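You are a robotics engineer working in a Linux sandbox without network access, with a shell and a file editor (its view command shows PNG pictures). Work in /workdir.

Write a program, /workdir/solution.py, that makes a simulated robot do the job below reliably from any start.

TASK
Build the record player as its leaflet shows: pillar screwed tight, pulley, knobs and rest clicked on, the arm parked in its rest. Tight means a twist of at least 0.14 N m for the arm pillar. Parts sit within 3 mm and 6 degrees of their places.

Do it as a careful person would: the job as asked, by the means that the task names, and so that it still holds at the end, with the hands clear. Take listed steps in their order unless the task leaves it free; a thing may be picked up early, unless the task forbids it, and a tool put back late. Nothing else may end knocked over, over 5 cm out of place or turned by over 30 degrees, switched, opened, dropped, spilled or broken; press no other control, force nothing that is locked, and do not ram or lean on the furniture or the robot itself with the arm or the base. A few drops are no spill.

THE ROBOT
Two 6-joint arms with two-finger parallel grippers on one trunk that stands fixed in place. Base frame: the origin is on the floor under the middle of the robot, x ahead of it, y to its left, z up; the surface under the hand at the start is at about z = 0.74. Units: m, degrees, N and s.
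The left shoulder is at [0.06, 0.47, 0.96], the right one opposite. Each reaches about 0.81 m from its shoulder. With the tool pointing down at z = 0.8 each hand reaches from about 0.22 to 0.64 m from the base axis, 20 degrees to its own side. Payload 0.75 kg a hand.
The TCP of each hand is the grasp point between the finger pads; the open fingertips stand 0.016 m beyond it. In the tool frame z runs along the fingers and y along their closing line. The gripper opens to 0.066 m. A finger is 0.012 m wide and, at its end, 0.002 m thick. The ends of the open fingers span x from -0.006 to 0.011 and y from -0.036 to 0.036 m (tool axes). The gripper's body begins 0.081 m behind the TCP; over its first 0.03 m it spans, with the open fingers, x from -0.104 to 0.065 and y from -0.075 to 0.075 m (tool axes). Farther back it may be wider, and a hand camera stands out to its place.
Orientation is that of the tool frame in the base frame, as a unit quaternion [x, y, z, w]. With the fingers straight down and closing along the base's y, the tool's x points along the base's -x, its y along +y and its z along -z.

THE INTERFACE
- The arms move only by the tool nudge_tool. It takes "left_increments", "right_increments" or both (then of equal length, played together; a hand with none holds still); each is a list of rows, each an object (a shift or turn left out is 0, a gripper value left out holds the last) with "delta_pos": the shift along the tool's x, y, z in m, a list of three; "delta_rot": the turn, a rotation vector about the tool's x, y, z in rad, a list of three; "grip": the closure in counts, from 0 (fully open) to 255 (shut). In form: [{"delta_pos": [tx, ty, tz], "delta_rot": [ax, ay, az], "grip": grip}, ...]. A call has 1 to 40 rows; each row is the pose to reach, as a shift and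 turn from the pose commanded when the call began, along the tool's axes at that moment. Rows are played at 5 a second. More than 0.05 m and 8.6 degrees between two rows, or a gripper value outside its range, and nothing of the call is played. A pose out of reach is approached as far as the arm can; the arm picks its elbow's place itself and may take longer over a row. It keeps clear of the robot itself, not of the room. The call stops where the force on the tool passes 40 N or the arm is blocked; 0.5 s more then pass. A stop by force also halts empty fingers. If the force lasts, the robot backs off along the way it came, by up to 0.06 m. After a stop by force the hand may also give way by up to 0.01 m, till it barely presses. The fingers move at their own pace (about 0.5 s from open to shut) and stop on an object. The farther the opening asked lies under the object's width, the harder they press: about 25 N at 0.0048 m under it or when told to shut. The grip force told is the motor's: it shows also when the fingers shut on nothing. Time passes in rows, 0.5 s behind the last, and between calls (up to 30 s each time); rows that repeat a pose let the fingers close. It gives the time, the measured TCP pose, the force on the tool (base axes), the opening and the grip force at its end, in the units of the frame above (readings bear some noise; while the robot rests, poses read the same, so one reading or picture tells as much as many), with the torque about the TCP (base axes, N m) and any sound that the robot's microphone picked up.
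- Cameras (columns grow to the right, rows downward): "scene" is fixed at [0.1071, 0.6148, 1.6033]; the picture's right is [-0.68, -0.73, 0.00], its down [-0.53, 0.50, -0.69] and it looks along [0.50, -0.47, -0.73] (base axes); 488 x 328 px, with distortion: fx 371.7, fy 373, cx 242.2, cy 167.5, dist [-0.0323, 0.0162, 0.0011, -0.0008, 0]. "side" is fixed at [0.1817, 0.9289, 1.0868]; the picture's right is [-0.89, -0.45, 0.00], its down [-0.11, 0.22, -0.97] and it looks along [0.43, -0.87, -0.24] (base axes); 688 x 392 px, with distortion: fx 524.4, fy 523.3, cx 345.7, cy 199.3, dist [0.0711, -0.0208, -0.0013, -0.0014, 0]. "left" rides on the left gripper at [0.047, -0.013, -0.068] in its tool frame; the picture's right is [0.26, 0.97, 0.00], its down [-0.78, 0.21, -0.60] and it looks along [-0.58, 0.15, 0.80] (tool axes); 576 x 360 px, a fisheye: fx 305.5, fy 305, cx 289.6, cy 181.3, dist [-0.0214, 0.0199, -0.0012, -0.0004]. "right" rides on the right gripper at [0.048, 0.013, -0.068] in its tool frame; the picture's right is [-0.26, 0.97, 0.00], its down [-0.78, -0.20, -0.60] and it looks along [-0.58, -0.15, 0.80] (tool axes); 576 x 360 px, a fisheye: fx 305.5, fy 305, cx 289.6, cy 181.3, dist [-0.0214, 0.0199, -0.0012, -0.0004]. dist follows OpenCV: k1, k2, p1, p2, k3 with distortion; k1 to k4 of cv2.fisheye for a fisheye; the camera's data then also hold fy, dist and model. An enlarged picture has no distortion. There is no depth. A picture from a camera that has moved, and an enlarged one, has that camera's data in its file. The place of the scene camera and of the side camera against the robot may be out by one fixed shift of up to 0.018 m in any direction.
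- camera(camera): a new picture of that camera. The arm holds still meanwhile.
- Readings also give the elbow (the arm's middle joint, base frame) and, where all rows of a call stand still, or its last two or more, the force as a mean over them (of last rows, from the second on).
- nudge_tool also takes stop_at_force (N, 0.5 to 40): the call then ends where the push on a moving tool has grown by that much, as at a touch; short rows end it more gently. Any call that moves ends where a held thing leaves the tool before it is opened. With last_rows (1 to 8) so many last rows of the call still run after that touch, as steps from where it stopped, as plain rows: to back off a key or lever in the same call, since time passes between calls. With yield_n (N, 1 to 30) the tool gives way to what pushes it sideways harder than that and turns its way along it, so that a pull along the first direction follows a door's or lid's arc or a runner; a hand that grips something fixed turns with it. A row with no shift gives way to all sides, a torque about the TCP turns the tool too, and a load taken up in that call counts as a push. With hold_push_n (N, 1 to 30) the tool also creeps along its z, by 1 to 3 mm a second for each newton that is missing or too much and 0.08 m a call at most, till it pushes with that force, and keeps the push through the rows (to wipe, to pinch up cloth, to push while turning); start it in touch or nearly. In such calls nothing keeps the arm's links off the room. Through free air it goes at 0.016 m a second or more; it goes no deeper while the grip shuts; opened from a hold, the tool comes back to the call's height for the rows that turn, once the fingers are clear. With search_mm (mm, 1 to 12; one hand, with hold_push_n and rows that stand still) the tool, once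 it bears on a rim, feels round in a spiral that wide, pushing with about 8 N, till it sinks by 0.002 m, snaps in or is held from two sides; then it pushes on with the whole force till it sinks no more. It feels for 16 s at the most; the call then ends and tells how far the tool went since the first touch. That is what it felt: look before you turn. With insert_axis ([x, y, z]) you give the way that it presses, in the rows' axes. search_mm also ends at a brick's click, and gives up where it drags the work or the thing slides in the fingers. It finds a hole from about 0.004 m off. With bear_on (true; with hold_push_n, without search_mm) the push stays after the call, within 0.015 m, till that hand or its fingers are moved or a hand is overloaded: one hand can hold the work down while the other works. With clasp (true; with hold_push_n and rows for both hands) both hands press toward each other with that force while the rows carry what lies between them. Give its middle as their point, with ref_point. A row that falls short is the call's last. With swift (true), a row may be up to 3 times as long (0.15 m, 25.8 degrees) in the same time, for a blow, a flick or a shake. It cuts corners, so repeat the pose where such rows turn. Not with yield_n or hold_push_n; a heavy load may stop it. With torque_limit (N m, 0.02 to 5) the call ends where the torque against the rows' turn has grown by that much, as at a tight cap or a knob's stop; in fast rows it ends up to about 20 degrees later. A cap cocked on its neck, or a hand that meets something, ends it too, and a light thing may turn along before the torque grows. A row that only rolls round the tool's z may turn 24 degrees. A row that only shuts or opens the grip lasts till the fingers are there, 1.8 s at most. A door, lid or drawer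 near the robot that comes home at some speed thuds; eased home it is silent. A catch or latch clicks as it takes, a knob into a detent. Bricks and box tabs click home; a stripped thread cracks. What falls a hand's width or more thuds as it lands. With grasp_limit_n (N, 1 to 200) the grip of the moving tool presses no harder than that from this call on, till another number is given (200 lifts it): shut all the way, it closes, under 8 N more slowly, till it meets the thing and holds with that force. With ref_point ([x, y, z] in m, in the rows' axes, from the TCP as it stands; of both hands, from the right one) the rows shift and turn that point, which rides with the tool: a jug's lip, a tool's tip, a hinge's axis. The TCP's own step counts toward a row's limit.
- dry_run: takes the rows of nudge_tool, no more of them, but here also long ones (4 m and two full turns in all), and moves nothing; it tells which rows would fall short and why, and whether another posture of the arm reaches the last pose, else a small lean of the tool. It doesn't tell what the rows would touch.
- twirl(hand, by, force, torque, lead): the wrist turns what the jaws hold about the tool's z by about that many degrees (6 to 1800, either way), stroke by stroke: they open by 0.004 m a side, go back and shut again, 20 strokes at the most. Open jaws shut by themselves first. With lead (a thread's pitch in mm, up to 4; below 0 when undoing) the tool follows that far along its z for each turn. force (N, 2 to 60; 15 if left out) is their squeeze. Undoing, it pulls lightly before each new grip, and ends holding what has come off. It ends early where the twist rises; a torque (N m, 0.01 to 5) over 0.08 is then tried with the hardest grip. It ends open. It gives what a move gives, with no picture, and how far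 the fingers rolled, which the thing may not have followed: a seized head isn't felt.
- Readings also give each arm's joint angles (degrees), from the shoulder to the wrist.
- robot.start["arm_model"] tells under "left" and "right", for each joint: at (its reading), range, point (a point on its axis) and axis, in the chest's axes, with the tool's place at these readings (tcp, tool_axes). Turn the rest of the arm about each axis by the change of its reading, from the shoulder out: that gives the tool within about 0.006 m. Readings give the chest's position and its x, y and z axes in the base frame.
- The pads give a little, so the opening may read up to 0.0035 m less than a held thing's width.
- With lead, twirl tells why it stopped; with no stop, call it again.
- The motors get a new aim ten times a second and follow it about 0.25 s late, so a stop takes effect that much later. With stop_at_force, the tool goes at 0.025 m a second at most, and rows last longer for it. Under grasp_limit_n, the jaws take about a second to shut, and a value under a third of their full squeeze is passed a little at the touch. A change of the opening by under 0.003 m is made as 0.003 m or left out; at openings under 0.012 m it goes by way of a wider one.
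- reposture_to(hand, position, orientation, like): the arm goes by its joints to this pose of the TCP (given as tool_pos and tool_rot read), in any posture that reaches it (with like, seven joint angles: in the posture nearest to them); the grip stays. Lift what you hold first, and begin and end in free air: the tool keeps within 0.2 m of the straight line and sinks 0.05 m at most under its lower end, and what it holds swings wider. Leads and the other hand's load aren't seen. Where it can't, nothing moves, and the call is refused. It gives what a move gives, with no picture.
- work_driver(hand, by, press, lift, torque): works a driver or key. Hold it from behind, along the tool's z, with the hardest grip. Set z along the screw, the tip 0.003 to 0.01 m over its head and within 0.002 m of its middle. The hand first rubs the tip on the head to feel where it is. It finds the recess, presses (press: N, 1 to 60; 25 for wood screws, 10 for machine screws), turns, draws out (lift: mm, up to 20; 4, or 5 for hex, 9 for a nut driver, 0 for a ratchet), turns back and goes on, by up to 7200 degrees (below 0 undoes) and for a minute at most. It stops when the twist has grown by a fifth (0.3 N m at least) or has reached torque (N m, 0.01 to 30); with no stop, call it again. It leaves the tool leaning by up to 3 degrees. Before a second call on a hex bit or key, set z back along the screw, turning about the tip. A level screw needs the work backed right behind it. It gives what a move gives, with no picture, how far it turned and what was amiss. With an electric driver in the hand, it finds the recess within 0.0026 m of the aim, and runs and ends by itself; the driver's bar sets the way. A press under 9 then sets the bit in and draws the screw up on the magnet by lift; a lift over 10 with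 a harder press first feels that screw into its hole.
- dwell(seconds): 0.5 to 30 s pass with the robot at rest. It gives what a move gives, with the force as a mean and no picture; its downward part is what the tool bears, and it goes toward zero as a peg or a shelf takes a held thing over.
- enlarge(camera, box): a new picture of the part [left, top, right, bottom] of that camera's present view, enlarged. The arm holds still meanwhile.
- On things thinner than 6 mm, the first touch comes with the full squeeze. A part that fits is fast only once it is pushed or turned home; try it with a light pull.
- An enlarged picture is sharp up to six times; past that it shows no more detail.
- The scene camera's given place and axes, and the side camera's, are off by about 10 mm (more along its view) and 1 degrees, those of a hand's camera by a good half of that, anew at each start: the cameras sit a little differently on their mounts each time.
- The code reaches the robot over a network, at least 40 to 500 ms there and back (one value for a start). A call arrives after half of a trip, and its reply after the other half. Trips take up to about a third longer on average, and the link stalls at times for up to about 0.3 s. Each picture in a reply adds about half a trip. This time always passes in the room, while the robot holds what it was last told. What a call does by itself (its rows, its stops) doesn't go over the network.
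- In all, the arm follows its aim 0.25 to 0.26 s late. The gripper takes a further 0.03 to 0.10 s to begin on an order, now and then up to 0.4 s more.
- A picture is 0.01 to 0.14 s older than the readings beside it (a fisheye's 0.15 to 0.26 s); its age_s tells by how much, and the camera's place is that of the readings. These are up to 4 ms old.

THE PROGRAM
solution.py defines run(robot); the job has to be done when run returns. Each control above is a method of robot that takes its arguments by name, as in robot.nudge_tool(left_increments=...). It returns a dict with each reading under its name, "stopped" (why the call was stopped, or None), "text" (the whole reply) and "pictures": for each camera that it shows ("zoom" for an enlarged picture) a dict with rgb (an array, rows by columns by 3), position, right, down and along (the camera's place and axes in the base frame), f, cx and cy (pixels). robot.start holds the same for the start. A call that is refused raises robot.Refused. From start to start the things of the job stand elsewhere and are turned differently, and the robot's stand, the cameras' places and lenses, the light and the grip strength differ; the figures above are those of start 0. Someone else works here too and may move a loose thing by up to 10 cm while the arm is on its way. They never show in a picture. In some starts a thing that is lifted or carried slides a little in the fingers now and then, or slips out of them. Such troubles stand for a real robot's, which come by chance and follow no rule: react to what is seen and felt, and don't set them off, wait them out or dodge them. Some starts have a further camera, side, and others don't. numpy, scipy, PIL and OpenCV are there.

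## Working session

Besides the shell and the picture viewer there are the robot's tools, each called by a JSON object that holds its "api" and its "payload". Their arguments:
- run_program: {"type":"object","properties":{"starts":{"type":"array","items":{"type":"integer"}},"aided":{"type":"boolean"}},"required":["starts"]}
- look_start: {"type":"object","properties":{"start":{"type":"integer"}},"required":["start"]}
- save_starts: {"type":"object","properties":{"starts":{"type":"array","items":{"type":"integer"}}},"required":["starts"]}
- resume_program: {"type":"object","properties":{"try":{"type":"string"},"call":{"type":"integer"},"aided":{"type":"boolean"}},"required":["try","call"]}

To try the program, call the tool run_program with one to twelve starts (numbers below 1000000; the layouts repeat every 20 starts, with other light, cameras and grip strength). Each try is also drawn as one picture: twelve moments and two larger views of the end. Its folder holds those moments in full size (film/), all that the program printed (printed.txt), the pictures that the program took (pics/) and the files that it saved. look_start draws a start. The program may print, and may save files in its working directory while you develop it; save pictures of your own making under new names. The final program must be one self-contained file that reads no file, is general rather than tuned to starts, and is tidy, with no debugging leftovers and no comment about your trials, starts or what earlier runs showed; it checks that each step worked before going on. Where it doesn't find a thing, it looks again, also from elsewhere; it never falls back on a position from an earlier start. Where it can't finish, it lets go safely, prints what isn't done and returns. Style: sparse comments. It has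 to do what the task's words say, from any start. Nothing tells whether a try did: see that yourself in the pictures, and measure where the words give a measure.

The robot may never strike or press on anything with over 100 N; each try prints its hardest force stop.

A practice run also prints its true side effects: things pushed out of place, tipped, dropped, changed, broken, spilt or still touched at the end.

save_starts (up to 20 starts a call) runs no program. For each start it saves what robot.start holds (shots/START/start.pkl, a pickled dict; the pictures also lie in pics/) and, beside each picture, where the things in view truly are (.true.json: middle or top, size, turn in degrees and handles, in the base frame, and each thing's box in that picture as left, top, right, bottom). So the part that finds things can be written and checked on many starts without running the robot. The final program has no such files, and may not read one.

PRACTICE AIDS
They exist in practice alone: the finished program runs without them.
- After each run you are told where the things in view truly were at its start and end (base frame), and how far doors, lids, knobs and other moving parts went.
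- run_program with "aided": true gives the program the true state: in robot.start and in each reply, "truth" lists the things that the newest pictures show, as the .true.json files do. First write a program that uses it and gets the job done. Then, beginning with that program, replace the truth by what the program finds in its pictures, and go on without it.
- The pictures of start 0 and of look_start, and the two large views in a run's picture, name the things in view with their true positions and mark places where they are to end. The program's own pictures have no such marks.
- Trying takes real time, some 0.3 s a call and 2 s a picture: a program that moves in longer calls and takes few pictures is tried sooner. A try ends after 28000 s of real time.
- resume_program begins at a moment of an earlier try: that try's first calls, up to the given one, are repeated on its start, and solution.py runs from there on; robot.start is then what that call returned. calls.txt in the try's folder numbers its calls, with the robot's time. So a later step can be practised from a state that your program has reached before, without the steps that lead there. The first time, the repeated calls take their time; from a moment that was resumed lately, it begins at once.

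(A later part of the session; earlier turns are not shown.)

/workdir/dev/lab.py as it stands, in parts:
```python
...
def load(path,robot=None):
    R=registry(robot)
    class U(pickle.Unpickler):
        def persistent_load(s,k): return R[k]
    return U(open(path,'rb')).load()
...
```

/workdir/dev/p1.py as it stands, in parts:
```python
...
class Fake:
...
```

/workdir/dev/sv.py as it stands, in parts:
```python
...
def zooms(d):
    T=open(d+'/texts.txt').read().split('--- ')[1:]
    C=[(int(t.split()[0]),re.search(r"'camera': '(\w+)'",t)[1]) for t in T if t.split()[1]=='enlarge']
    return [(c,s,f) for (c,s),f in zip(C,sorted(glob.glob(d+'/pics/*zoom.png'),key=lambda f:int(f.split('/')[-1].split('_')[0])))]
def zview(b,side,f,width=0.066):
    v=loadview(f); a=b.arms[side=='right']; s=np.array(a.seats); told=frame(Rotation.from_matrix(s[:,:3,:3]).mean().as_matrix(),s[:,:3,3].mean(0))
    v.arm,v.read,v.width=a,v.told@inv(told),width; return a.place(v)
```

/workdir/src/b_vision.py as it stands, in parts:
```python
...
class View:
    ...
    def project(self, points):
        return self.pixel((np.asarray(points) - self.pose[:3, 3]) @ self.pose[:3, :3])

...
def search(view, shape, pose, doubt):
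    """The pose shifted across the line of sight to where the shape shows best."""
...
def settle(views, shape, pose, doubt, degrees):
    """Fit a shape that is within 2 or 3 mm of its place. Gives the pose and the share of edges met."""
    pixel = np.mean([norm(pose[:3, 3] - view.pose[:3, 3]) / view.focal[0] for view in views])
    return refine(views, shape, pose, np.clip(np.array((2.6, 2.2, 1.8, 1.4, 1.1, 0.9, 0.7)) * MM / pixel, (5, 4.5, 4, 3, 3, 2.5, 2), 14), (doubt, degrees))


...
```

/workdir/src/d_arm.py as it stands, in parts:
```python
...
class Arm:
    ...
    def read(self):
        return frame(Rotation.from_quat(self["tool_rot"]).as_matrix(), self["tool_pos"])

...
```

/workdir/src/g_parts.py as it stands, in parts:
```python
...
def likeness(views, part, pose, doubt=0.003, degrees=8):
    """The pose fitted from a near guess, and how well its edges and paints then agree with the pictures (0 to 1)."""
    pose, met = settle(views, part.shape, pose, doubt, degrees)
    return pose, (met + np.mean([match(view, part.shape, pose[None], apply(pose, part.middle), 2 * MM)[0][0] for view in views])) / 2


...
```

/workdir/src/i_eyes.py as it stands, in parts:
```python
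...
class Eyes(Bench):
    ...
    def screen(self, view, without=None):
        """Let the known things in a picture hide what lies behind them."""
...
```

View /workdir/pics/m.png

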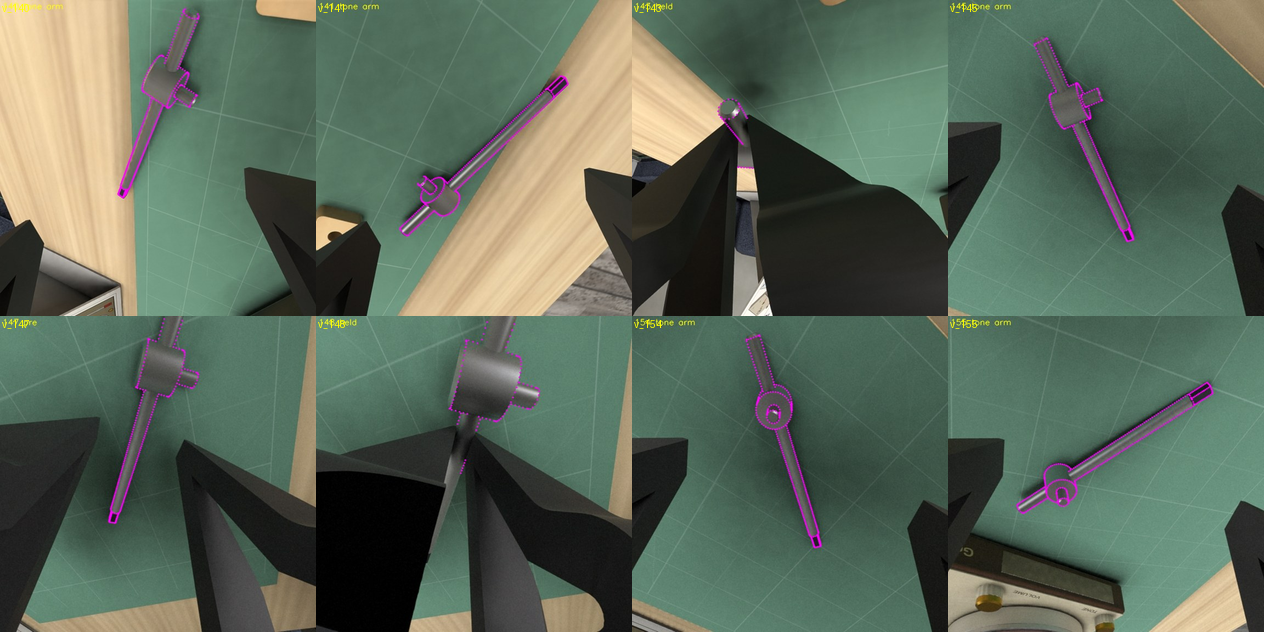

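```bash
cd /workdir && sed -n 103,360p src/b_vision.py
```

```text
class Solid:
    """A convex body."""

    def __init__(self, corners, paint=None):
        hull = ConvexHull(corners)
        self.corners = np.asarray(corners)[hull.vertices]
        self.planes = hull.equations[np.unique(np.round(hull.equations, 5), axis=0, return_index=True)[1]]
        self.paint = paint

    def hides(self, eye, points, grow=-0.12 * MM):
        n, d = self.planes[:, :3], self.planes[:, 3] - grow
        start, slope = n @ eye + d, (points - eye) @ n.T
        t = -start / np.where(np.abs(slope) < 1e-12, 1e-12, slope)
        enter = np.where(slope < 0, t, 0).max(1)
        return np.maximum(enter, 0) < np.where(slope >= 0, t, 1).min(1).clip(max=1)

    def gap(self, points):
        return (points @ self.planes[:, :3].T + self.planes[:, 3]).max(-1)


class Shape:
    """A rigid thing as convex solids and the edges that show on it; built in mm."""

    def __init__(self, pitch=1.5):
        self.pitch = pitch
        self.solids, self.limbs = [], []
        self.points, self.tangents = np.zeros((0, 3)), np.zeros((0, 3))
        self.facing = np.zeros((0, 3))

    def _edge(self, points, tangents, at, facing=(0, 0, 0)):
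        at = np.eye(4) if at is None else at
        self.points = np.vstack([self.points, apply(at, points) * MM])
        self.tangents = np.vstack([self.tangents, tangents @ at[:3, :3].T])
        self.facing = np.vstack([self.facing, np.broadcast_to(facing, points.shape) @ at[:3, :3].T])

    def line(self, a, b, at=None, pitch=None, facing=(0, 0, 0)):
        a, b = np.array(a, float), np.array(b, float)
        n = max(2, int(norm(b - a) / (pitch or self.pitch) + 0.37))
        t = (np.arange(n)[:, None] + 0.5) / n
        self._edge(a + t * (b - a), np.tile(unit(b - a), (n, 1)), at, facing)

    def outline(self, corners, at=None, pitch=None):
        for a, b in zip(corners, np.roll(corners, 1, 0)):
            self.line(a, b, at, pitch)

    def ring(self, r, z, at=None, facing=0, pitch=None):
        n = max(14, int(2 * np.pi * r / (pitch or self.pitch)))
        a = (np.arange(n) + 0.5) * 2 * np.pi / n
        c, s = np.cos(a), np.sin(a)
        self._edge(np.c_[r * c, r * s, z + 0 * a], np.c_[-s, c, 0 * a], at, (0, 0, facing))

    def lathe(self, profile, paint, at=None, rings=None, pitch=None):
        """A convex body of revolution through the (radius, height) points."""
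        at = np.eye(4) if at is None else at
        a = np.arange(24) * np.pi / 12
        self.solids.append(Solid(apply(at, np.vstack([np.c_[r * np.cos(a), r * np.sin(a), z + 0 * a] for r, z in profile])) * MM, paint))
        for i in range(len(profile)) if rings is None else rings:
            self.ring(*profile[i], at, pitch=pitch)
        for (r0, z0), (r1, z1) in zip(profile, profile[1:]):
            n = int(abs(z1 - z0) / (pitch or self.pitch) + 0.37)
            if n > 1:
                t = (np.arange(n) + 0.5) / n
                self.limbs.append((frame(at[:3, :3], at[:3, 3] * MM), (r0 + t * (r1 - r0)) * MM, (z0 + t * (z1 - z0)) * MM))

    def block(self, x, y, z, paint, at=None, edges=True, pitch=None):
        corners = np.array(list(itertools.product(x, y, z)), float)
        self.solids.append(Solid(apply(np.eye(4) if at is None else at, corners) * MM, paint))
        for i, j in itertools.combinations(range(8), 2):
            if edges and i ^ j in (1, 2, 4):
                self.line(corners[i], corners[j], at, pitch)

    def add(self, other, pose):
        """Join another shape, placed at a pose in m."""
        R = pose[:3, :3]
        self.points = np.vstack([self.points, apply(pose, other.points)])
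        self.tangents = np.vstack([self.tangents, other.tangents @ R.T])
        self.facing = np.vstack([self.facing, other.facing @ R.T])
        self.solids += [Solid(apply(pose, s.corners), s.paint) for s in other.solids]
        self.limbs += [(pose @ at, r, z) for at, r, z in other.limbs]
        return self

    def around(self, point, radius):
        """The same thing with only its edges near a point."""
        s, keep = copy.copy(self), norm(self.points - point, axis=1) < radius
        s.points, s.tangents, s.facing = self.points[keep], self.tangents[keep], self.facing[keep]
        s.limbs = [(at, r[k], z[k]) for at, r, z in self.limbs for k in [norm(apply(at, np.outer(z, EZ)) - point, axis=1) < radius]]
        return s

    @property
    def corners(self):
        return np.vstack([s.corners for s in self.solids])

    def edges(self, eye):
        """Edge samples and their tangents for an eye at this place, and which of them face it."""
        points, tangents = [self.points], [self.tangents]
        for at, r, z in self.limbs:
            e = (eye - at[:3, 3]) @ at[:3, :3]
            half = np.arccos(np.clip(r / (np.hypot(e[0], e[1]) + 1e-9), 0, 1))
            for a in (np.arctan2(e[1], e[0]) + half, np.arctan2(e[1], e[0]) - half):
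                points.append(apply(at, np.c_[r * np.cos(a), r * np.sin(a), z]))
                tangents.append(np.where(half[:, None] > 0, at[:3, 2], 0))
        points = np.vstack(points)
        front = np.ones(len(points), bool)
        front[:len(self.points)] = ((eye - self.points) * self.facing).sum(1) >= 0
        return points, np.vstack(tangents), front


def visible_edges(view, shape, pose):
    """Indices, places, pixels and picture normals of the edge samples that show in a view."""
    to_camera = inv(view.pose) @ pose
    eye = inv(to_camera)[:3, 3]
    points, tangents, front = shape.edges(eye)
    X = apply(to_camera, points)
    uv = view.pixel(X)
    keep = np.flatnonzero(front & view.inside(uv, 3) & (X[:, 2] > 0.01) & (norm(np.cross(unit(points - eye), tangents), axis=1) > 0.15))
    for solid in shape.solids:
        keep = keep[~solid.hides(eye, points[keep])]
    for solid, place, grow in view.blockers:
        to_solid = inv(place) @ pose
        keep = keep[~solid.hides(apply(to_solid, eye), apply(to_solid, points[keep]), grow)]
    along = unit(view.pixel(apply(to_camera, points[keep] + 1e-5 * tangents[keep])) - uv[keep])
    return keep, points[keep], uv[keep], np.c_[-along[:, 1], along[:, 0]]


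def find_edges(view, uv, normals, reach, first=False):
    """For each sample, the offset along its normal to the likeliest (or first) picture edge, and that edge's strength."""
    stride = max(0.5, reach / 12)
    offsets = np.arange(-reach * 1.6, reach * 1.6 + 1e-6, stride)
    image = view.tones(0.8 if reach < 9 else 1.6 if reach < 20 else 3.0)
    sideways = np.c_[normals[:, 1], -normals[:, 0]][:, None] * max(1.5, reach / 6)
    spots = uv[:, None] + offsets[None, :, None] * normals[:, None]
    slope = np.gradient(sum(sample(image, spots + k * sideways) for k in (-1, 0, 1)) / 3, axis=1)
    strength = norm(slope, axis=2) / stride * (1 if reach < 9 else 1.5 if reach < 20 else 2.4)
    a, b, c = strength[:, :-2], strength[:, 1:-1], strength[:, 2:]
    merit = ((b >= a) & (b > c)) * b ** 2 / (b ** 2 + 0.05 ** 2)
    merit *= np.exp(-5 * (np.cumsum(merit ** 2, axis=1) - merit ** 2) if first else -(offsets[1:-1] / reach) ** 2)
    rows, best = np.arange(len(uv)), merit.argmax(1)
    a, b, c = a[rows, best], b[rows, best], c[rows, best]
    fine = np.clip(0.5 * (a - c) / np.minimum(a - 2 * b + c, -1e-9), -0.5, 0.5)
    return offsets[1:-1][best] + fine * stride, (merit.max(1) > 0) * b ** 2 / (b ** 2 + 0.035 ** 2)


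def edge_jacobian(view, pose, points, uv, normals):
    to_camera = inv(view.pose) @ pose
    X = apply(to_camera, points)
    shift = np.stack([((view.pixel(X + 1e-6 * axis) - uv) * normals).sum(1) / 1e-6 for axis in to_camera[:3, :3].T], 1)
    return np.c_[shift, np.cross(points, shift)]


def scan(view, shape, pose, shifts, blur):
    """How well the shape's edges lie on the picture's, for each of many shifts of its pose."""
    _, points, _, n = visible_edges(view, shape, pose)
    if len(points) < 8:
        return np.zeros(len(shifts))
    every = max(1, len(points) // 90)
    points, n = points[::every], n[::every]
    found = sample(view.grain(blur), view.project(apply(pose, points)[None] + shifts[:, None]), cv2.BORDER_CONSTANT)
    return (found * np.c_[n[:, 0] ** 2 - n[:, 1] ** 2, 2 * n[:, 0] * n[:, 1]]).sum(2).mean(1)


def grid(reach, pitch, axes=(EX, EY)):
    ticks = np.arange(-round(reach / pitch), round(reach / pitch) + 1) * pitch
    return np.array(list(itertools.product(ticks, repeat=len(axes)))) @ np.array(axes)


def refine(views, shape, pose, reaches=(9, 6, 4, 3, 2), doubt=(0.05, 20), first=False, anchor=None):
    """Fit a shape's edges to the pictures', straying from the anchor by about doubt (m, degrees). Gives the pose and the share of edges met.
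    Each of several pictures may slip a little, as the arm's readings are not exact."""
    anchor, slips = pose if anchor is None else anchor, np.zeros((len(views), 2))
    scales = np.array([view.focal[0] / norm(pose[:3, 3] - view.pose[:3, 3]) for view in views])
    prior = np.r_[np.broadcast_to(doubt[0], 3), np.radians(np.broadcast_to(doubt[1], 3)), np.repeat(scales, 2) * (0.6 * MM if len(views) > 1 else 1e-6)] ** -2.0
    for reach in reaches:
        found = []
        for k, view in enumerate(views):
            _, points, uv, normals = visible_edges(view, shape, pose)
            if len(points):
                grain = 0.1 * MM * view.focal[0] / norm(apply(pose, points) - view.pose[:3, 3], axis=1)
                worth = min(1, 40 / len(points)) / (grain ** 2 + (0.25 * reach) ** 2)
                J = np.c_[edge_jacobian(view, pose, points, uv, normals), np.kron(np.eye(len(views))[k], normals)]
                found.append((*find_edges(view, uv + slips[k], normals, reach, first), worth, J))
        if not found:
            return pose, 0.0
        offsets, strength, worth, J = (np.concatenate(x) for x in zip(*found))
        x, pull = np.zeros(len(prior)), prior * np.r_[offset(pose, anchor), -slips.ravel()]
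        for _ in range(5):
            weights = strength * worth / (1 + ((offsets - J @ x) / (0.35 * reach)) ** 2) ** 2
            x = np.linalg.solve(J.T @ (J * weights[:, None]) + np.diag(prior), J.T @ (weights * offsets) + pull)
        pose, slips = step(pose, x), slips + x[6:].reshape(-1, 2)
    return pose, float(np.mean(strength * np.exp(-((offsets - J @ x) / max(1, reach / 2)) ** 2 / 2)))


def search(view, shape, pose, doubt):
    """The pose shifted across the line of sight to where the shape shows best."""
    ray = pose[:3, 3] - view.pose[:3, 3]
    across = swing(view.pose[:3, 2], ray) @ view.pose[:3, :2]
    pixel = norm(ray) / view.focal[0]
    blur = 3 if doubt / pixel < 70 else 6
    shifts = grid(doubt, blur * pixel, across.T)
    score = scan(view, shape, pose, shifts, blur) * (1 - 0.15 * (norm(shifts, axis=1) / doubt) ** 2)
    return shifted(pose, shifts[score.argmax()])


def crossing(views, points, fallback, doubt):
    """The point nearest the lines of sight to these points, kept within about a doubt of the fallback."""
    across = [np.eye(3) - np.outer(ray, ray) for ray in (unit(p - view.pose[:3, 3]) for view, p in zip(views, points))]
    weight = (0.3 * MM / doubt) ** 2
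    return np.linalg.solve(sum(across) + weight * np.eye(3), sum(Q @ p for Q, p in zip(across, points)) + weight * fallback)


def settle(views, shape, pose, doubt, degrees):
    """Fit a shape that is within 2 or 3 mm of its place. Gives the pose and the share of edges met."""
    pixel = np.mean([norm(pose[:3, 3] - view.pose[:3, 3]) / view.focal[0] for view in views])
    return refine(views, shape, pose, np.clip(np.array((2.6, 2.2, 1.8, 1.4, 1.1, 0.9, 0.7)) * MM / pixel, (5, 4.5, 4, 3, 3, 2.5, 2), 14), (doubt, degrees))


def track(views, shape, pose, point, doubt, degrees):
    """Find a shape again in close pictures, within a doubt of where a point of it is expected."""
    expected = apply(pose, point)
    seen = [apply(settle([view], shape, search(view, shape, pose, doubt), 0.002, degrees)[0], point) for view in views]
    fits = [settle(views, shape, start, doubt / 3, degrees) for start in (pose, shifted(pose, crossing(views, seen, expected, doubt / 3) - expected))]
    return max(fits, key=lambda fit: fit[1] - 0.05 * (norm(apply(fit[0], point) - expected) / doubt) ** 2)


def on_level(eye, points, level):
    """Where the lines of sight through these points meet a level."""
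    return eye + (points - eye) * (level - eye[2]) / (points[..., 2:] - eye[2])


def chart(view, paints, centre, half, cell):
    """The paints of a picture, laid on a level square round a point."""
    x, y = np.meshgrid(*[np.arange(-half, half + 1) * cell] * 2)
    uv = view.project(centre + np.dstack([x, y, 0 * x]))
    return {paint: sample(view.paints()[paint], uv, cv2.BORDER_CONSTANT) / np.float32(255) for paint in paints}


def match(view, shape, poses, centre, reach):
    """Slide each pose of a shape levelly to where its paints lie best on the picture's. Gives the overlaps and the shifts."""
    eye, corners = view.pose[:3, 3], shape.corners
    extent = np.abs(on_level(eye, corners @ np.swapaxes(poses[:, :3, :3], 1, 2) + poses[:, None, :3, 3], centre[2]) - centre).max()
    cell = np.sqrt(extent * 0.04 * MM)
    half, slide = int(extent / cell) + 5, int(reach / cell)
    own = list({solid.paint for solid in shape.solids})
    maps = chart(view, {"open", "grey", "red", "brass", *own}, centre, half + slide, cell)
    busy = np.dstack([maps["open"], np.minimum(sum(maps[paint] for paint in maps if paint != "open"), 1)])
    scores, shifts = [], []
    for pose in poses:
        label = np.zeros((2 * half + 1,) * 2, np.uint8)
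        for points, paint in sorted(((apply(pose, s.corners), s.paint) for s in shape.solids), key=lambda s: s[0][:, 2].mean() - 0.15 * norm(s[0].mean(0) - eye)):
            cells = (on_level(eye, points, centre[2]) - centre)[:, :2] / cell + half
            cv2.fillConvexPoly(label, cv2.convexHull(np.round(cells * 16).astype(np.int32)), own.index(paint) + 1, cv2.LINE_8, 4)
        inside = (label > 0).astype(np.float32)
        ring = cv2.dilate(inside, np.ones((9, 9))) - inside
        common = sum(cv2.matchTemplate(maps[paint], np.float32(label == k + 1), cv2.TM_CCORR) for k, paint in enumerate(own))
        overlap = 1.15 * common / (cv2.matchTemplate(busy, np.dstack([inside, ring]), cv2.TM_CCORR) + 0.15 * inside.sum())
        row, column = np.unravel_index(overlap.argmax(), overlap.shape)
        scores.append(overlap[row, column])
        shifts.append((cell * (column - slide), cell * (row - slide), 0))
    return np.array(scores), np.array(shifts)
```

```bash
cd /workdir && cat dev/lab.py dev/sv.py | cut -c1-260; cat dev/p2.py | cut -c1-220
```

```text
exec(open('/workdir/dev/dv.py').read())
import io,traceback
G=globals()
def truth(robot,r=None):
    o={}
    for t in (r or robot.start).get('truth',[]): o.setdefault(t['name'],[]).append(t)
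    return o
def pack(v):
    d={k:x for k,x in v.__dict__.items() if k not in('_tones','blockers','rgb')}; d['jpg']=cv2.imencode('.png',v.rgb)[1]; return d
def unpack(d):
    v=View.__new__(View); v.__dict__.update(d); v.rgb=cv2.imdecode(d['jpg'],1); v._tones={}; v._paints=None
    v.blockers=[(s,v.tool,0.5*MM) for s in finger_solids(v.width)] if 'tool' in d else []; return v
def layout(i):
    seen={}
    for f in glob.glob(f'/workdir/shots/{i%20}/pics/*.true.json'):
        for t in json.load(open(f))['things']: seen[(t['name'],tuple(t['centre']))]=t
    return list(seen.values())
def start_no():
    try: return int(os.getcwd().split('start')[-1].split('_')[0])
    except Exception: return None
LOG=[None]
def L(*a):
    if LOG[0] is None: LOG[0]=open('log.txt','a')
    print(*a,file=LOG[0],flush=True)
class Spy:
    def __init__(s,robot,n=0): s.robot,s.n,s.start,s.Refused,s.truth,s.t=robot,n,robot.start,robot.Refused,{},0
    def __getattr__(s,name):
        def f(**kw):
            try: r=getattr(s.robot,name)(**kw)
            except s.Refused as e: L('   REFUSED',name,e); raise
            s.n+=1; s.t=r.get('t',s.t); s.last=r
            s.truth.update(truth(None,r))
            opt={k:(len(v) if 'increments' in k else v) for k,v in kw.items()}
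            open('texts.txt','a').write(f'--- {s.n} {name} {opt}\n{r.get("text")}\n')
            return r
        return f
def registry(robot):
    R={k:v for k,v in G.items() if isinstance(v,(type,Part,Shape)) and (not isinstance(v,type) or v.__module__==Part.__module__)}
    R.update({k+'.shape':v.shape for k,v in G.items() if isinstance(v,Part)}); R['robot']=robot; return R
def save(job,path):
    ids={id(v):k for k,v in registry(job.robot).items()}
    class P(pickle.Pickler):
        def persistent_id(s,o): return ids.get(id(o))
    View.__getstate__=lambda v:{**v.__dict__,'_tones':{},'_paints':None}
    P(open(path,'wb'),2).dump(job)
def load(path,robot=None):
    R=registry(robot)
    class U(pickle.Unpickler):
        def persistent_load(s,k): return R[k]
    return U(open(path,'rb')).load()
def checkpoint(job,tag):
    save(job,f'ck_{job.robot.n}.pkl'); L(f'== CK {tag} call {job.robot.n} t {job.robot.t:.0f} cpu {time.process_time():.0f} mem {__import__("resource").getrusage(0).ru_maxrss//1024}')
PICS=[]
def show(view,items,text=''):
    k=len(glob.glob('v_*.jpg')); im=draw(view,items,1,f'{k} {text}'); cv2.imwrite('v_%03d.jpg'%k,im[:,:,::-1],[1,88]); return k
def mm(x): return np.round(np.asarray(x)*1000,1)
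def dpose(A,B):
    x=offset(A,B); return f'{mm(x[:3])} {np.round(np.degrees(x[3:]),1)}'
def verdict(b):
    T=b.robot.truth
    if 'player plinth' not in T: return
    p=T['player plinth'][0]; L('TRUTH',{k:[(t['centre'],t['yaw'],t['tilt']) for t in v] for k,v in T.items()})
exec(open('/workdir/dev/p1.py').read().split("if __name__")[0])
import re
def survey_views(d):
    m=re.search(r'CK surveyed call (\d+)',open(d+'/log.txt').read())
    if not m: return None,None
    b=load(f'{d}/ck_{m[1]}.pkl',Fake()); views=[]
    T=open(d+'/texts.txt').read().split('--- ')[1:int(m[1])+1]
    sides=[re.search(r"'camera': '(\w+)'",t)[1] for t in T if t.split()[1]=='enlarge']
    for side,f in zip(sides,sorted(glob.glob(d+'/pics/*zoom.png'))):
        v=loadview(f); a=b.arms[side=='right']; s=np.array(a.seats); told=frame(Rotation.from_matrix(s[:,:3,:3]).mean().as_matrix(),s[:,:3,3].mean(0))
        v.arm,v.read,v.width=a,v.told@inv(told),0.066
        if v.focal[0]<450: views.append(a.place(v))
    return b,views
def truths(b,n):
    T=layout(n); c=[np.array(t['centre']) for t in T if t['name']=='player plinth'][0]; sh=(b.plinth[:3,3]-c)*(1,1,0)
    return [(NAMES[t['name']],np.array(t['centre'])+sh) for t in T if t['name'] in NAMES]
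def zooms(d):
    T=open(d+'/texts.txt').read().split('--- ')[1:]
    C=[(int(t.split()[0]),re.search(r"'camera': '(\w+)'",t)[1]) for t in T if t.split()[1]=='enlarge']
    return [(c,s,f) for (c,s),f in zip(C,sorted(glob.glob(d+'/pics/*zoom.png'),key=lambda f:int(f.split('/')[-1].split('_')[0])))]
def zview(b,side,f,width=0.066):
    v=loadview(f); a=b.arms[side=='right']; s=np.array(a.seats); told=frame(Rotation.from_matrix(s[:,:3,:3]).mean().as_matrix(),s[:,:3,3].mean(0))
    v.arm,v.read,v.width=a,v.told@inv(told),width; return a.place(v)
exec(open('/workdir/dev/p1.py').read().split("if __name__")[0])
import re
out=[]
def L(*a): out.append(' '.join(map(str,a)))
def checkpoint(*a): pass
class Sim(Builder):
    def draw(s,move,pull,path): s.place_plinth(path[-1]); s.active=move.arm; return True
    def take(s,t,plan): s.cur=t; return plan()
    def lay(s,arm,end): s.cur.pose=end
full='full' in sys.argv
for n in [int(a) for a in sys.argv[1:] if a!='full']:
    b=Sim(Fake()); b.trail=[]; seed(b,n); t0=time.process_time(); txt=[]; p0=b.plinth
    for i,(part,seat) in enumerate(STEPS):
        out.clear()
        try: b.bring_near(i,[])
        except Trouble as e: out.append('PULL '+str(e))
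        P=[o for o in out if o.startswith('PULL')]
        if P: txt.append("<"+" ".join(re.sub(r"\[ *([-0-9]+)\S* +([-0-9]+)[^]]*\]",r"\1,\2",p[12:].split(" ",1)[1]).replace(" deg []","").replace("right","r").replace("left","l")+";" for p in P)+">")
        t=b.spare(part,seat); r=b.distances(b.plinth,WORKPLACES[:,1]).min(0)[i]; k=''
        if full:
            try:
                for j in range(5):
                    m=b.plan(t,(b.host(part)@seat)[None],b.host(part)[:3,:3]@part.run_up); t.pose=m.end; k+=m.arm.side[0]
                    if m.final: break
            except Trouble as e: k+='!!'
        txt.append('%d%s'%(r*100,k))
        t.pose=b.host(part)@seat; t.seat=inv(b.plinth)@t.pose
    print(n,' '.join(txt),'| moved',mm(b.plinth[:2,3]-p0[:2,3]).round(),'rel',mm(apply(inv(b.board),b.plinth[:3,3])[:2]).round(),'%.0fs'%(time.process_time()-t0),flush=True)
```

```bash
cd /workdir && grep -h "^locate" runs/029_*/log.txt runs/024_*/log.txt | sed -E 's/^locate ([a-z ]+) ([0-9.]+) .*/\1,\2/' | python -c "
import sys,collections,numpy as np
d=collections.defaultdict(list)
for l in sys.stdin:
    a,b=l.strip().split(','); d[a].append(float(b))
for k,v in d.items(): v=np.array(v); print(k,len(v),np.percentile(v[v>0.45],[0,5,25,50,75]).round(2),'low',(v<=0.45).sum())
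"
cat > dev/q15.py <<'E'
exec(open('/workdir/dev/sv.py').read())
for d in sorted(glob.glob('/workdir/runs/029_start1*')):
    m=re.search(r'CK surveyed call (\d+)',open(d+'/log.txt').read())
    if not m: continue
    b=load(f'{d}/ck_{m[1]}.pkl',Fake()); t=[t for t in b.things if t.part is TONE_ARM][0]
    Z=[z for z in zooms(d) if z[0]<=int(m[1])][-8:]
    V=[zview(b,s,f) for c,s,f in Z]
    V=[b.screen(v,t) for v in V if v.focal[0]>450 and norm(v.project(t.middle)-288)<60][-2:]
    if len(V)<2: continue
    r=[]
    for paint in ('pale','grey'):
        for s in TONE_ARM.shape.solids[:4]: s.paint=paint
        TONE_ARM.shape.solids[4].paint='black' if paint=='pale' else 'grey'
        r.append(likeness(V,TONE_ARM,t.pose)[1])
    print(d[-3:],np.round(r,2),'edges %.2f'%settle(V,TONE_ARM.shape,t.pose,0.003,8)[1])
E
python dev/q15.py
```

```text
idler wheel 44 [0.77 0.78 0.88 0.89 0.9 ] low 1
knob 77 [0.77 0.85 0.86 0.88 0.89] low 1
arm rest 38 [0.64 0.67 0.74 0.8  0.84] low 0
pillar 52 [0.57 0.62 0.75 0.77 0.79] low 0
tone arm 65 [0.58 0.59 0.66 0.73 0.76] low 7
pulley 33 [0.83 0.88 0.91 0.92 0.93] low 1
platter 36 [0.79 0.82 0.84 0.85 0.86] low 1
balance weight 27 [0.77 0.77 0.8  0.81 0.88] low 0
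pickup head 19 [0.85 0.86 0.87 0.88 0.9 ] low 0
101 [0.63 0.69] edges 0.78
102 [0.76 0.77] edges 0.80
112 [0.67 0.72] edges 0.76
113 [0.74 0.77] edges 0.82
114 [0.76 0.77] edges 0.83
115 [0.77 0.79] edges 0.82
117 [0.78 0.8 ] edges 0.83
```

```bash
cd /workdir && for d in runs/029_start1* runs/024_start*; do echo -n "${d#runs/}: "; grep -E "^   stop|SEAT pillar" $d/log.txt | sed -E 's/ +/ /g; s/stopped in row ([0-9]+) .* one / /; s/T \[ ?[-0-9.]+ +[-0-9.]+ +([-0-9.]+) *\]/T\1/; s/beside.*//' | tr '\n' ';'; echo; done; grep -h "^heard" runs/029_*/texts.txt | sed -E 's/[0-9.]+/N/g' | sort | uniq -c
```

```text
029_start101:  stop  by 99.5 h -1.3 T-0.26; stop  by 3.1 h -1.3 T-0.23;SEAT pillar short -1.1 ;
029_start102:  stop  by 124.5 h -1.5 T-0.07; stop  by 3.7 h -1.5 T-0.25;SEAT pillar short -0.6 ;
029_start112:  stop  by 224.1 h -0.3 T-0.07; stop  by 3.7 h -0.3 T-0.27;SEAT pillar short -1.6 ;
029_start113:  stop  by 3.9 h -1.6 T-0.14; stop  by 2.0 h -1.6 T-0.11;SEAT pillar short -1.0 ;
029_start114:  stop  by 113.1 h -1.4 T-0.1; stop  by 4.1 h -1.5 T-0.28;SEAT pillar short -0.6 ;
029_start115:  stop  by 136.8 h -1.5 T-0.24; stop  by 3.6 h -1.6 T-0.23;SEAT pillar short 0.3 ;
029_start116: 
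029_start117: 
024_start81:  stop  by 140.1 h -1.6 T-0.13; stop  by 3.1 h -1.6 T-0.2;SEAT pillar short -0.8 ;
024_start82: 
024_start84: 
024_start86: 
024_start87: 
024_start88:  stop  by 90.3 h -1.1 T-0.22; stop  by 7.5 h -1.1 T-0.25;SEAT pillar short -0.6 ;
024_start89: 
024_start91:  stop  by 123.3 h -1.4 T-0.15; stop  by 4.0 h -1.5 T-0.25;SEAT pillar short -1.2 ;
024_start92:  stop  by 127.2 h -1.5 T-0.09; stop  by 3.2 h -1.5 T-0.19;SEAT pillar short -1.1 ;
024_start93: 
024_start98: 
024_start99:  stop  by 132.8 h -1.5 T-0.15; stop  by 3.8 h -1.5 T-0.25;SEAT pillar short -0.9 ;
     27 heard: snap
      1 heard: thud
```

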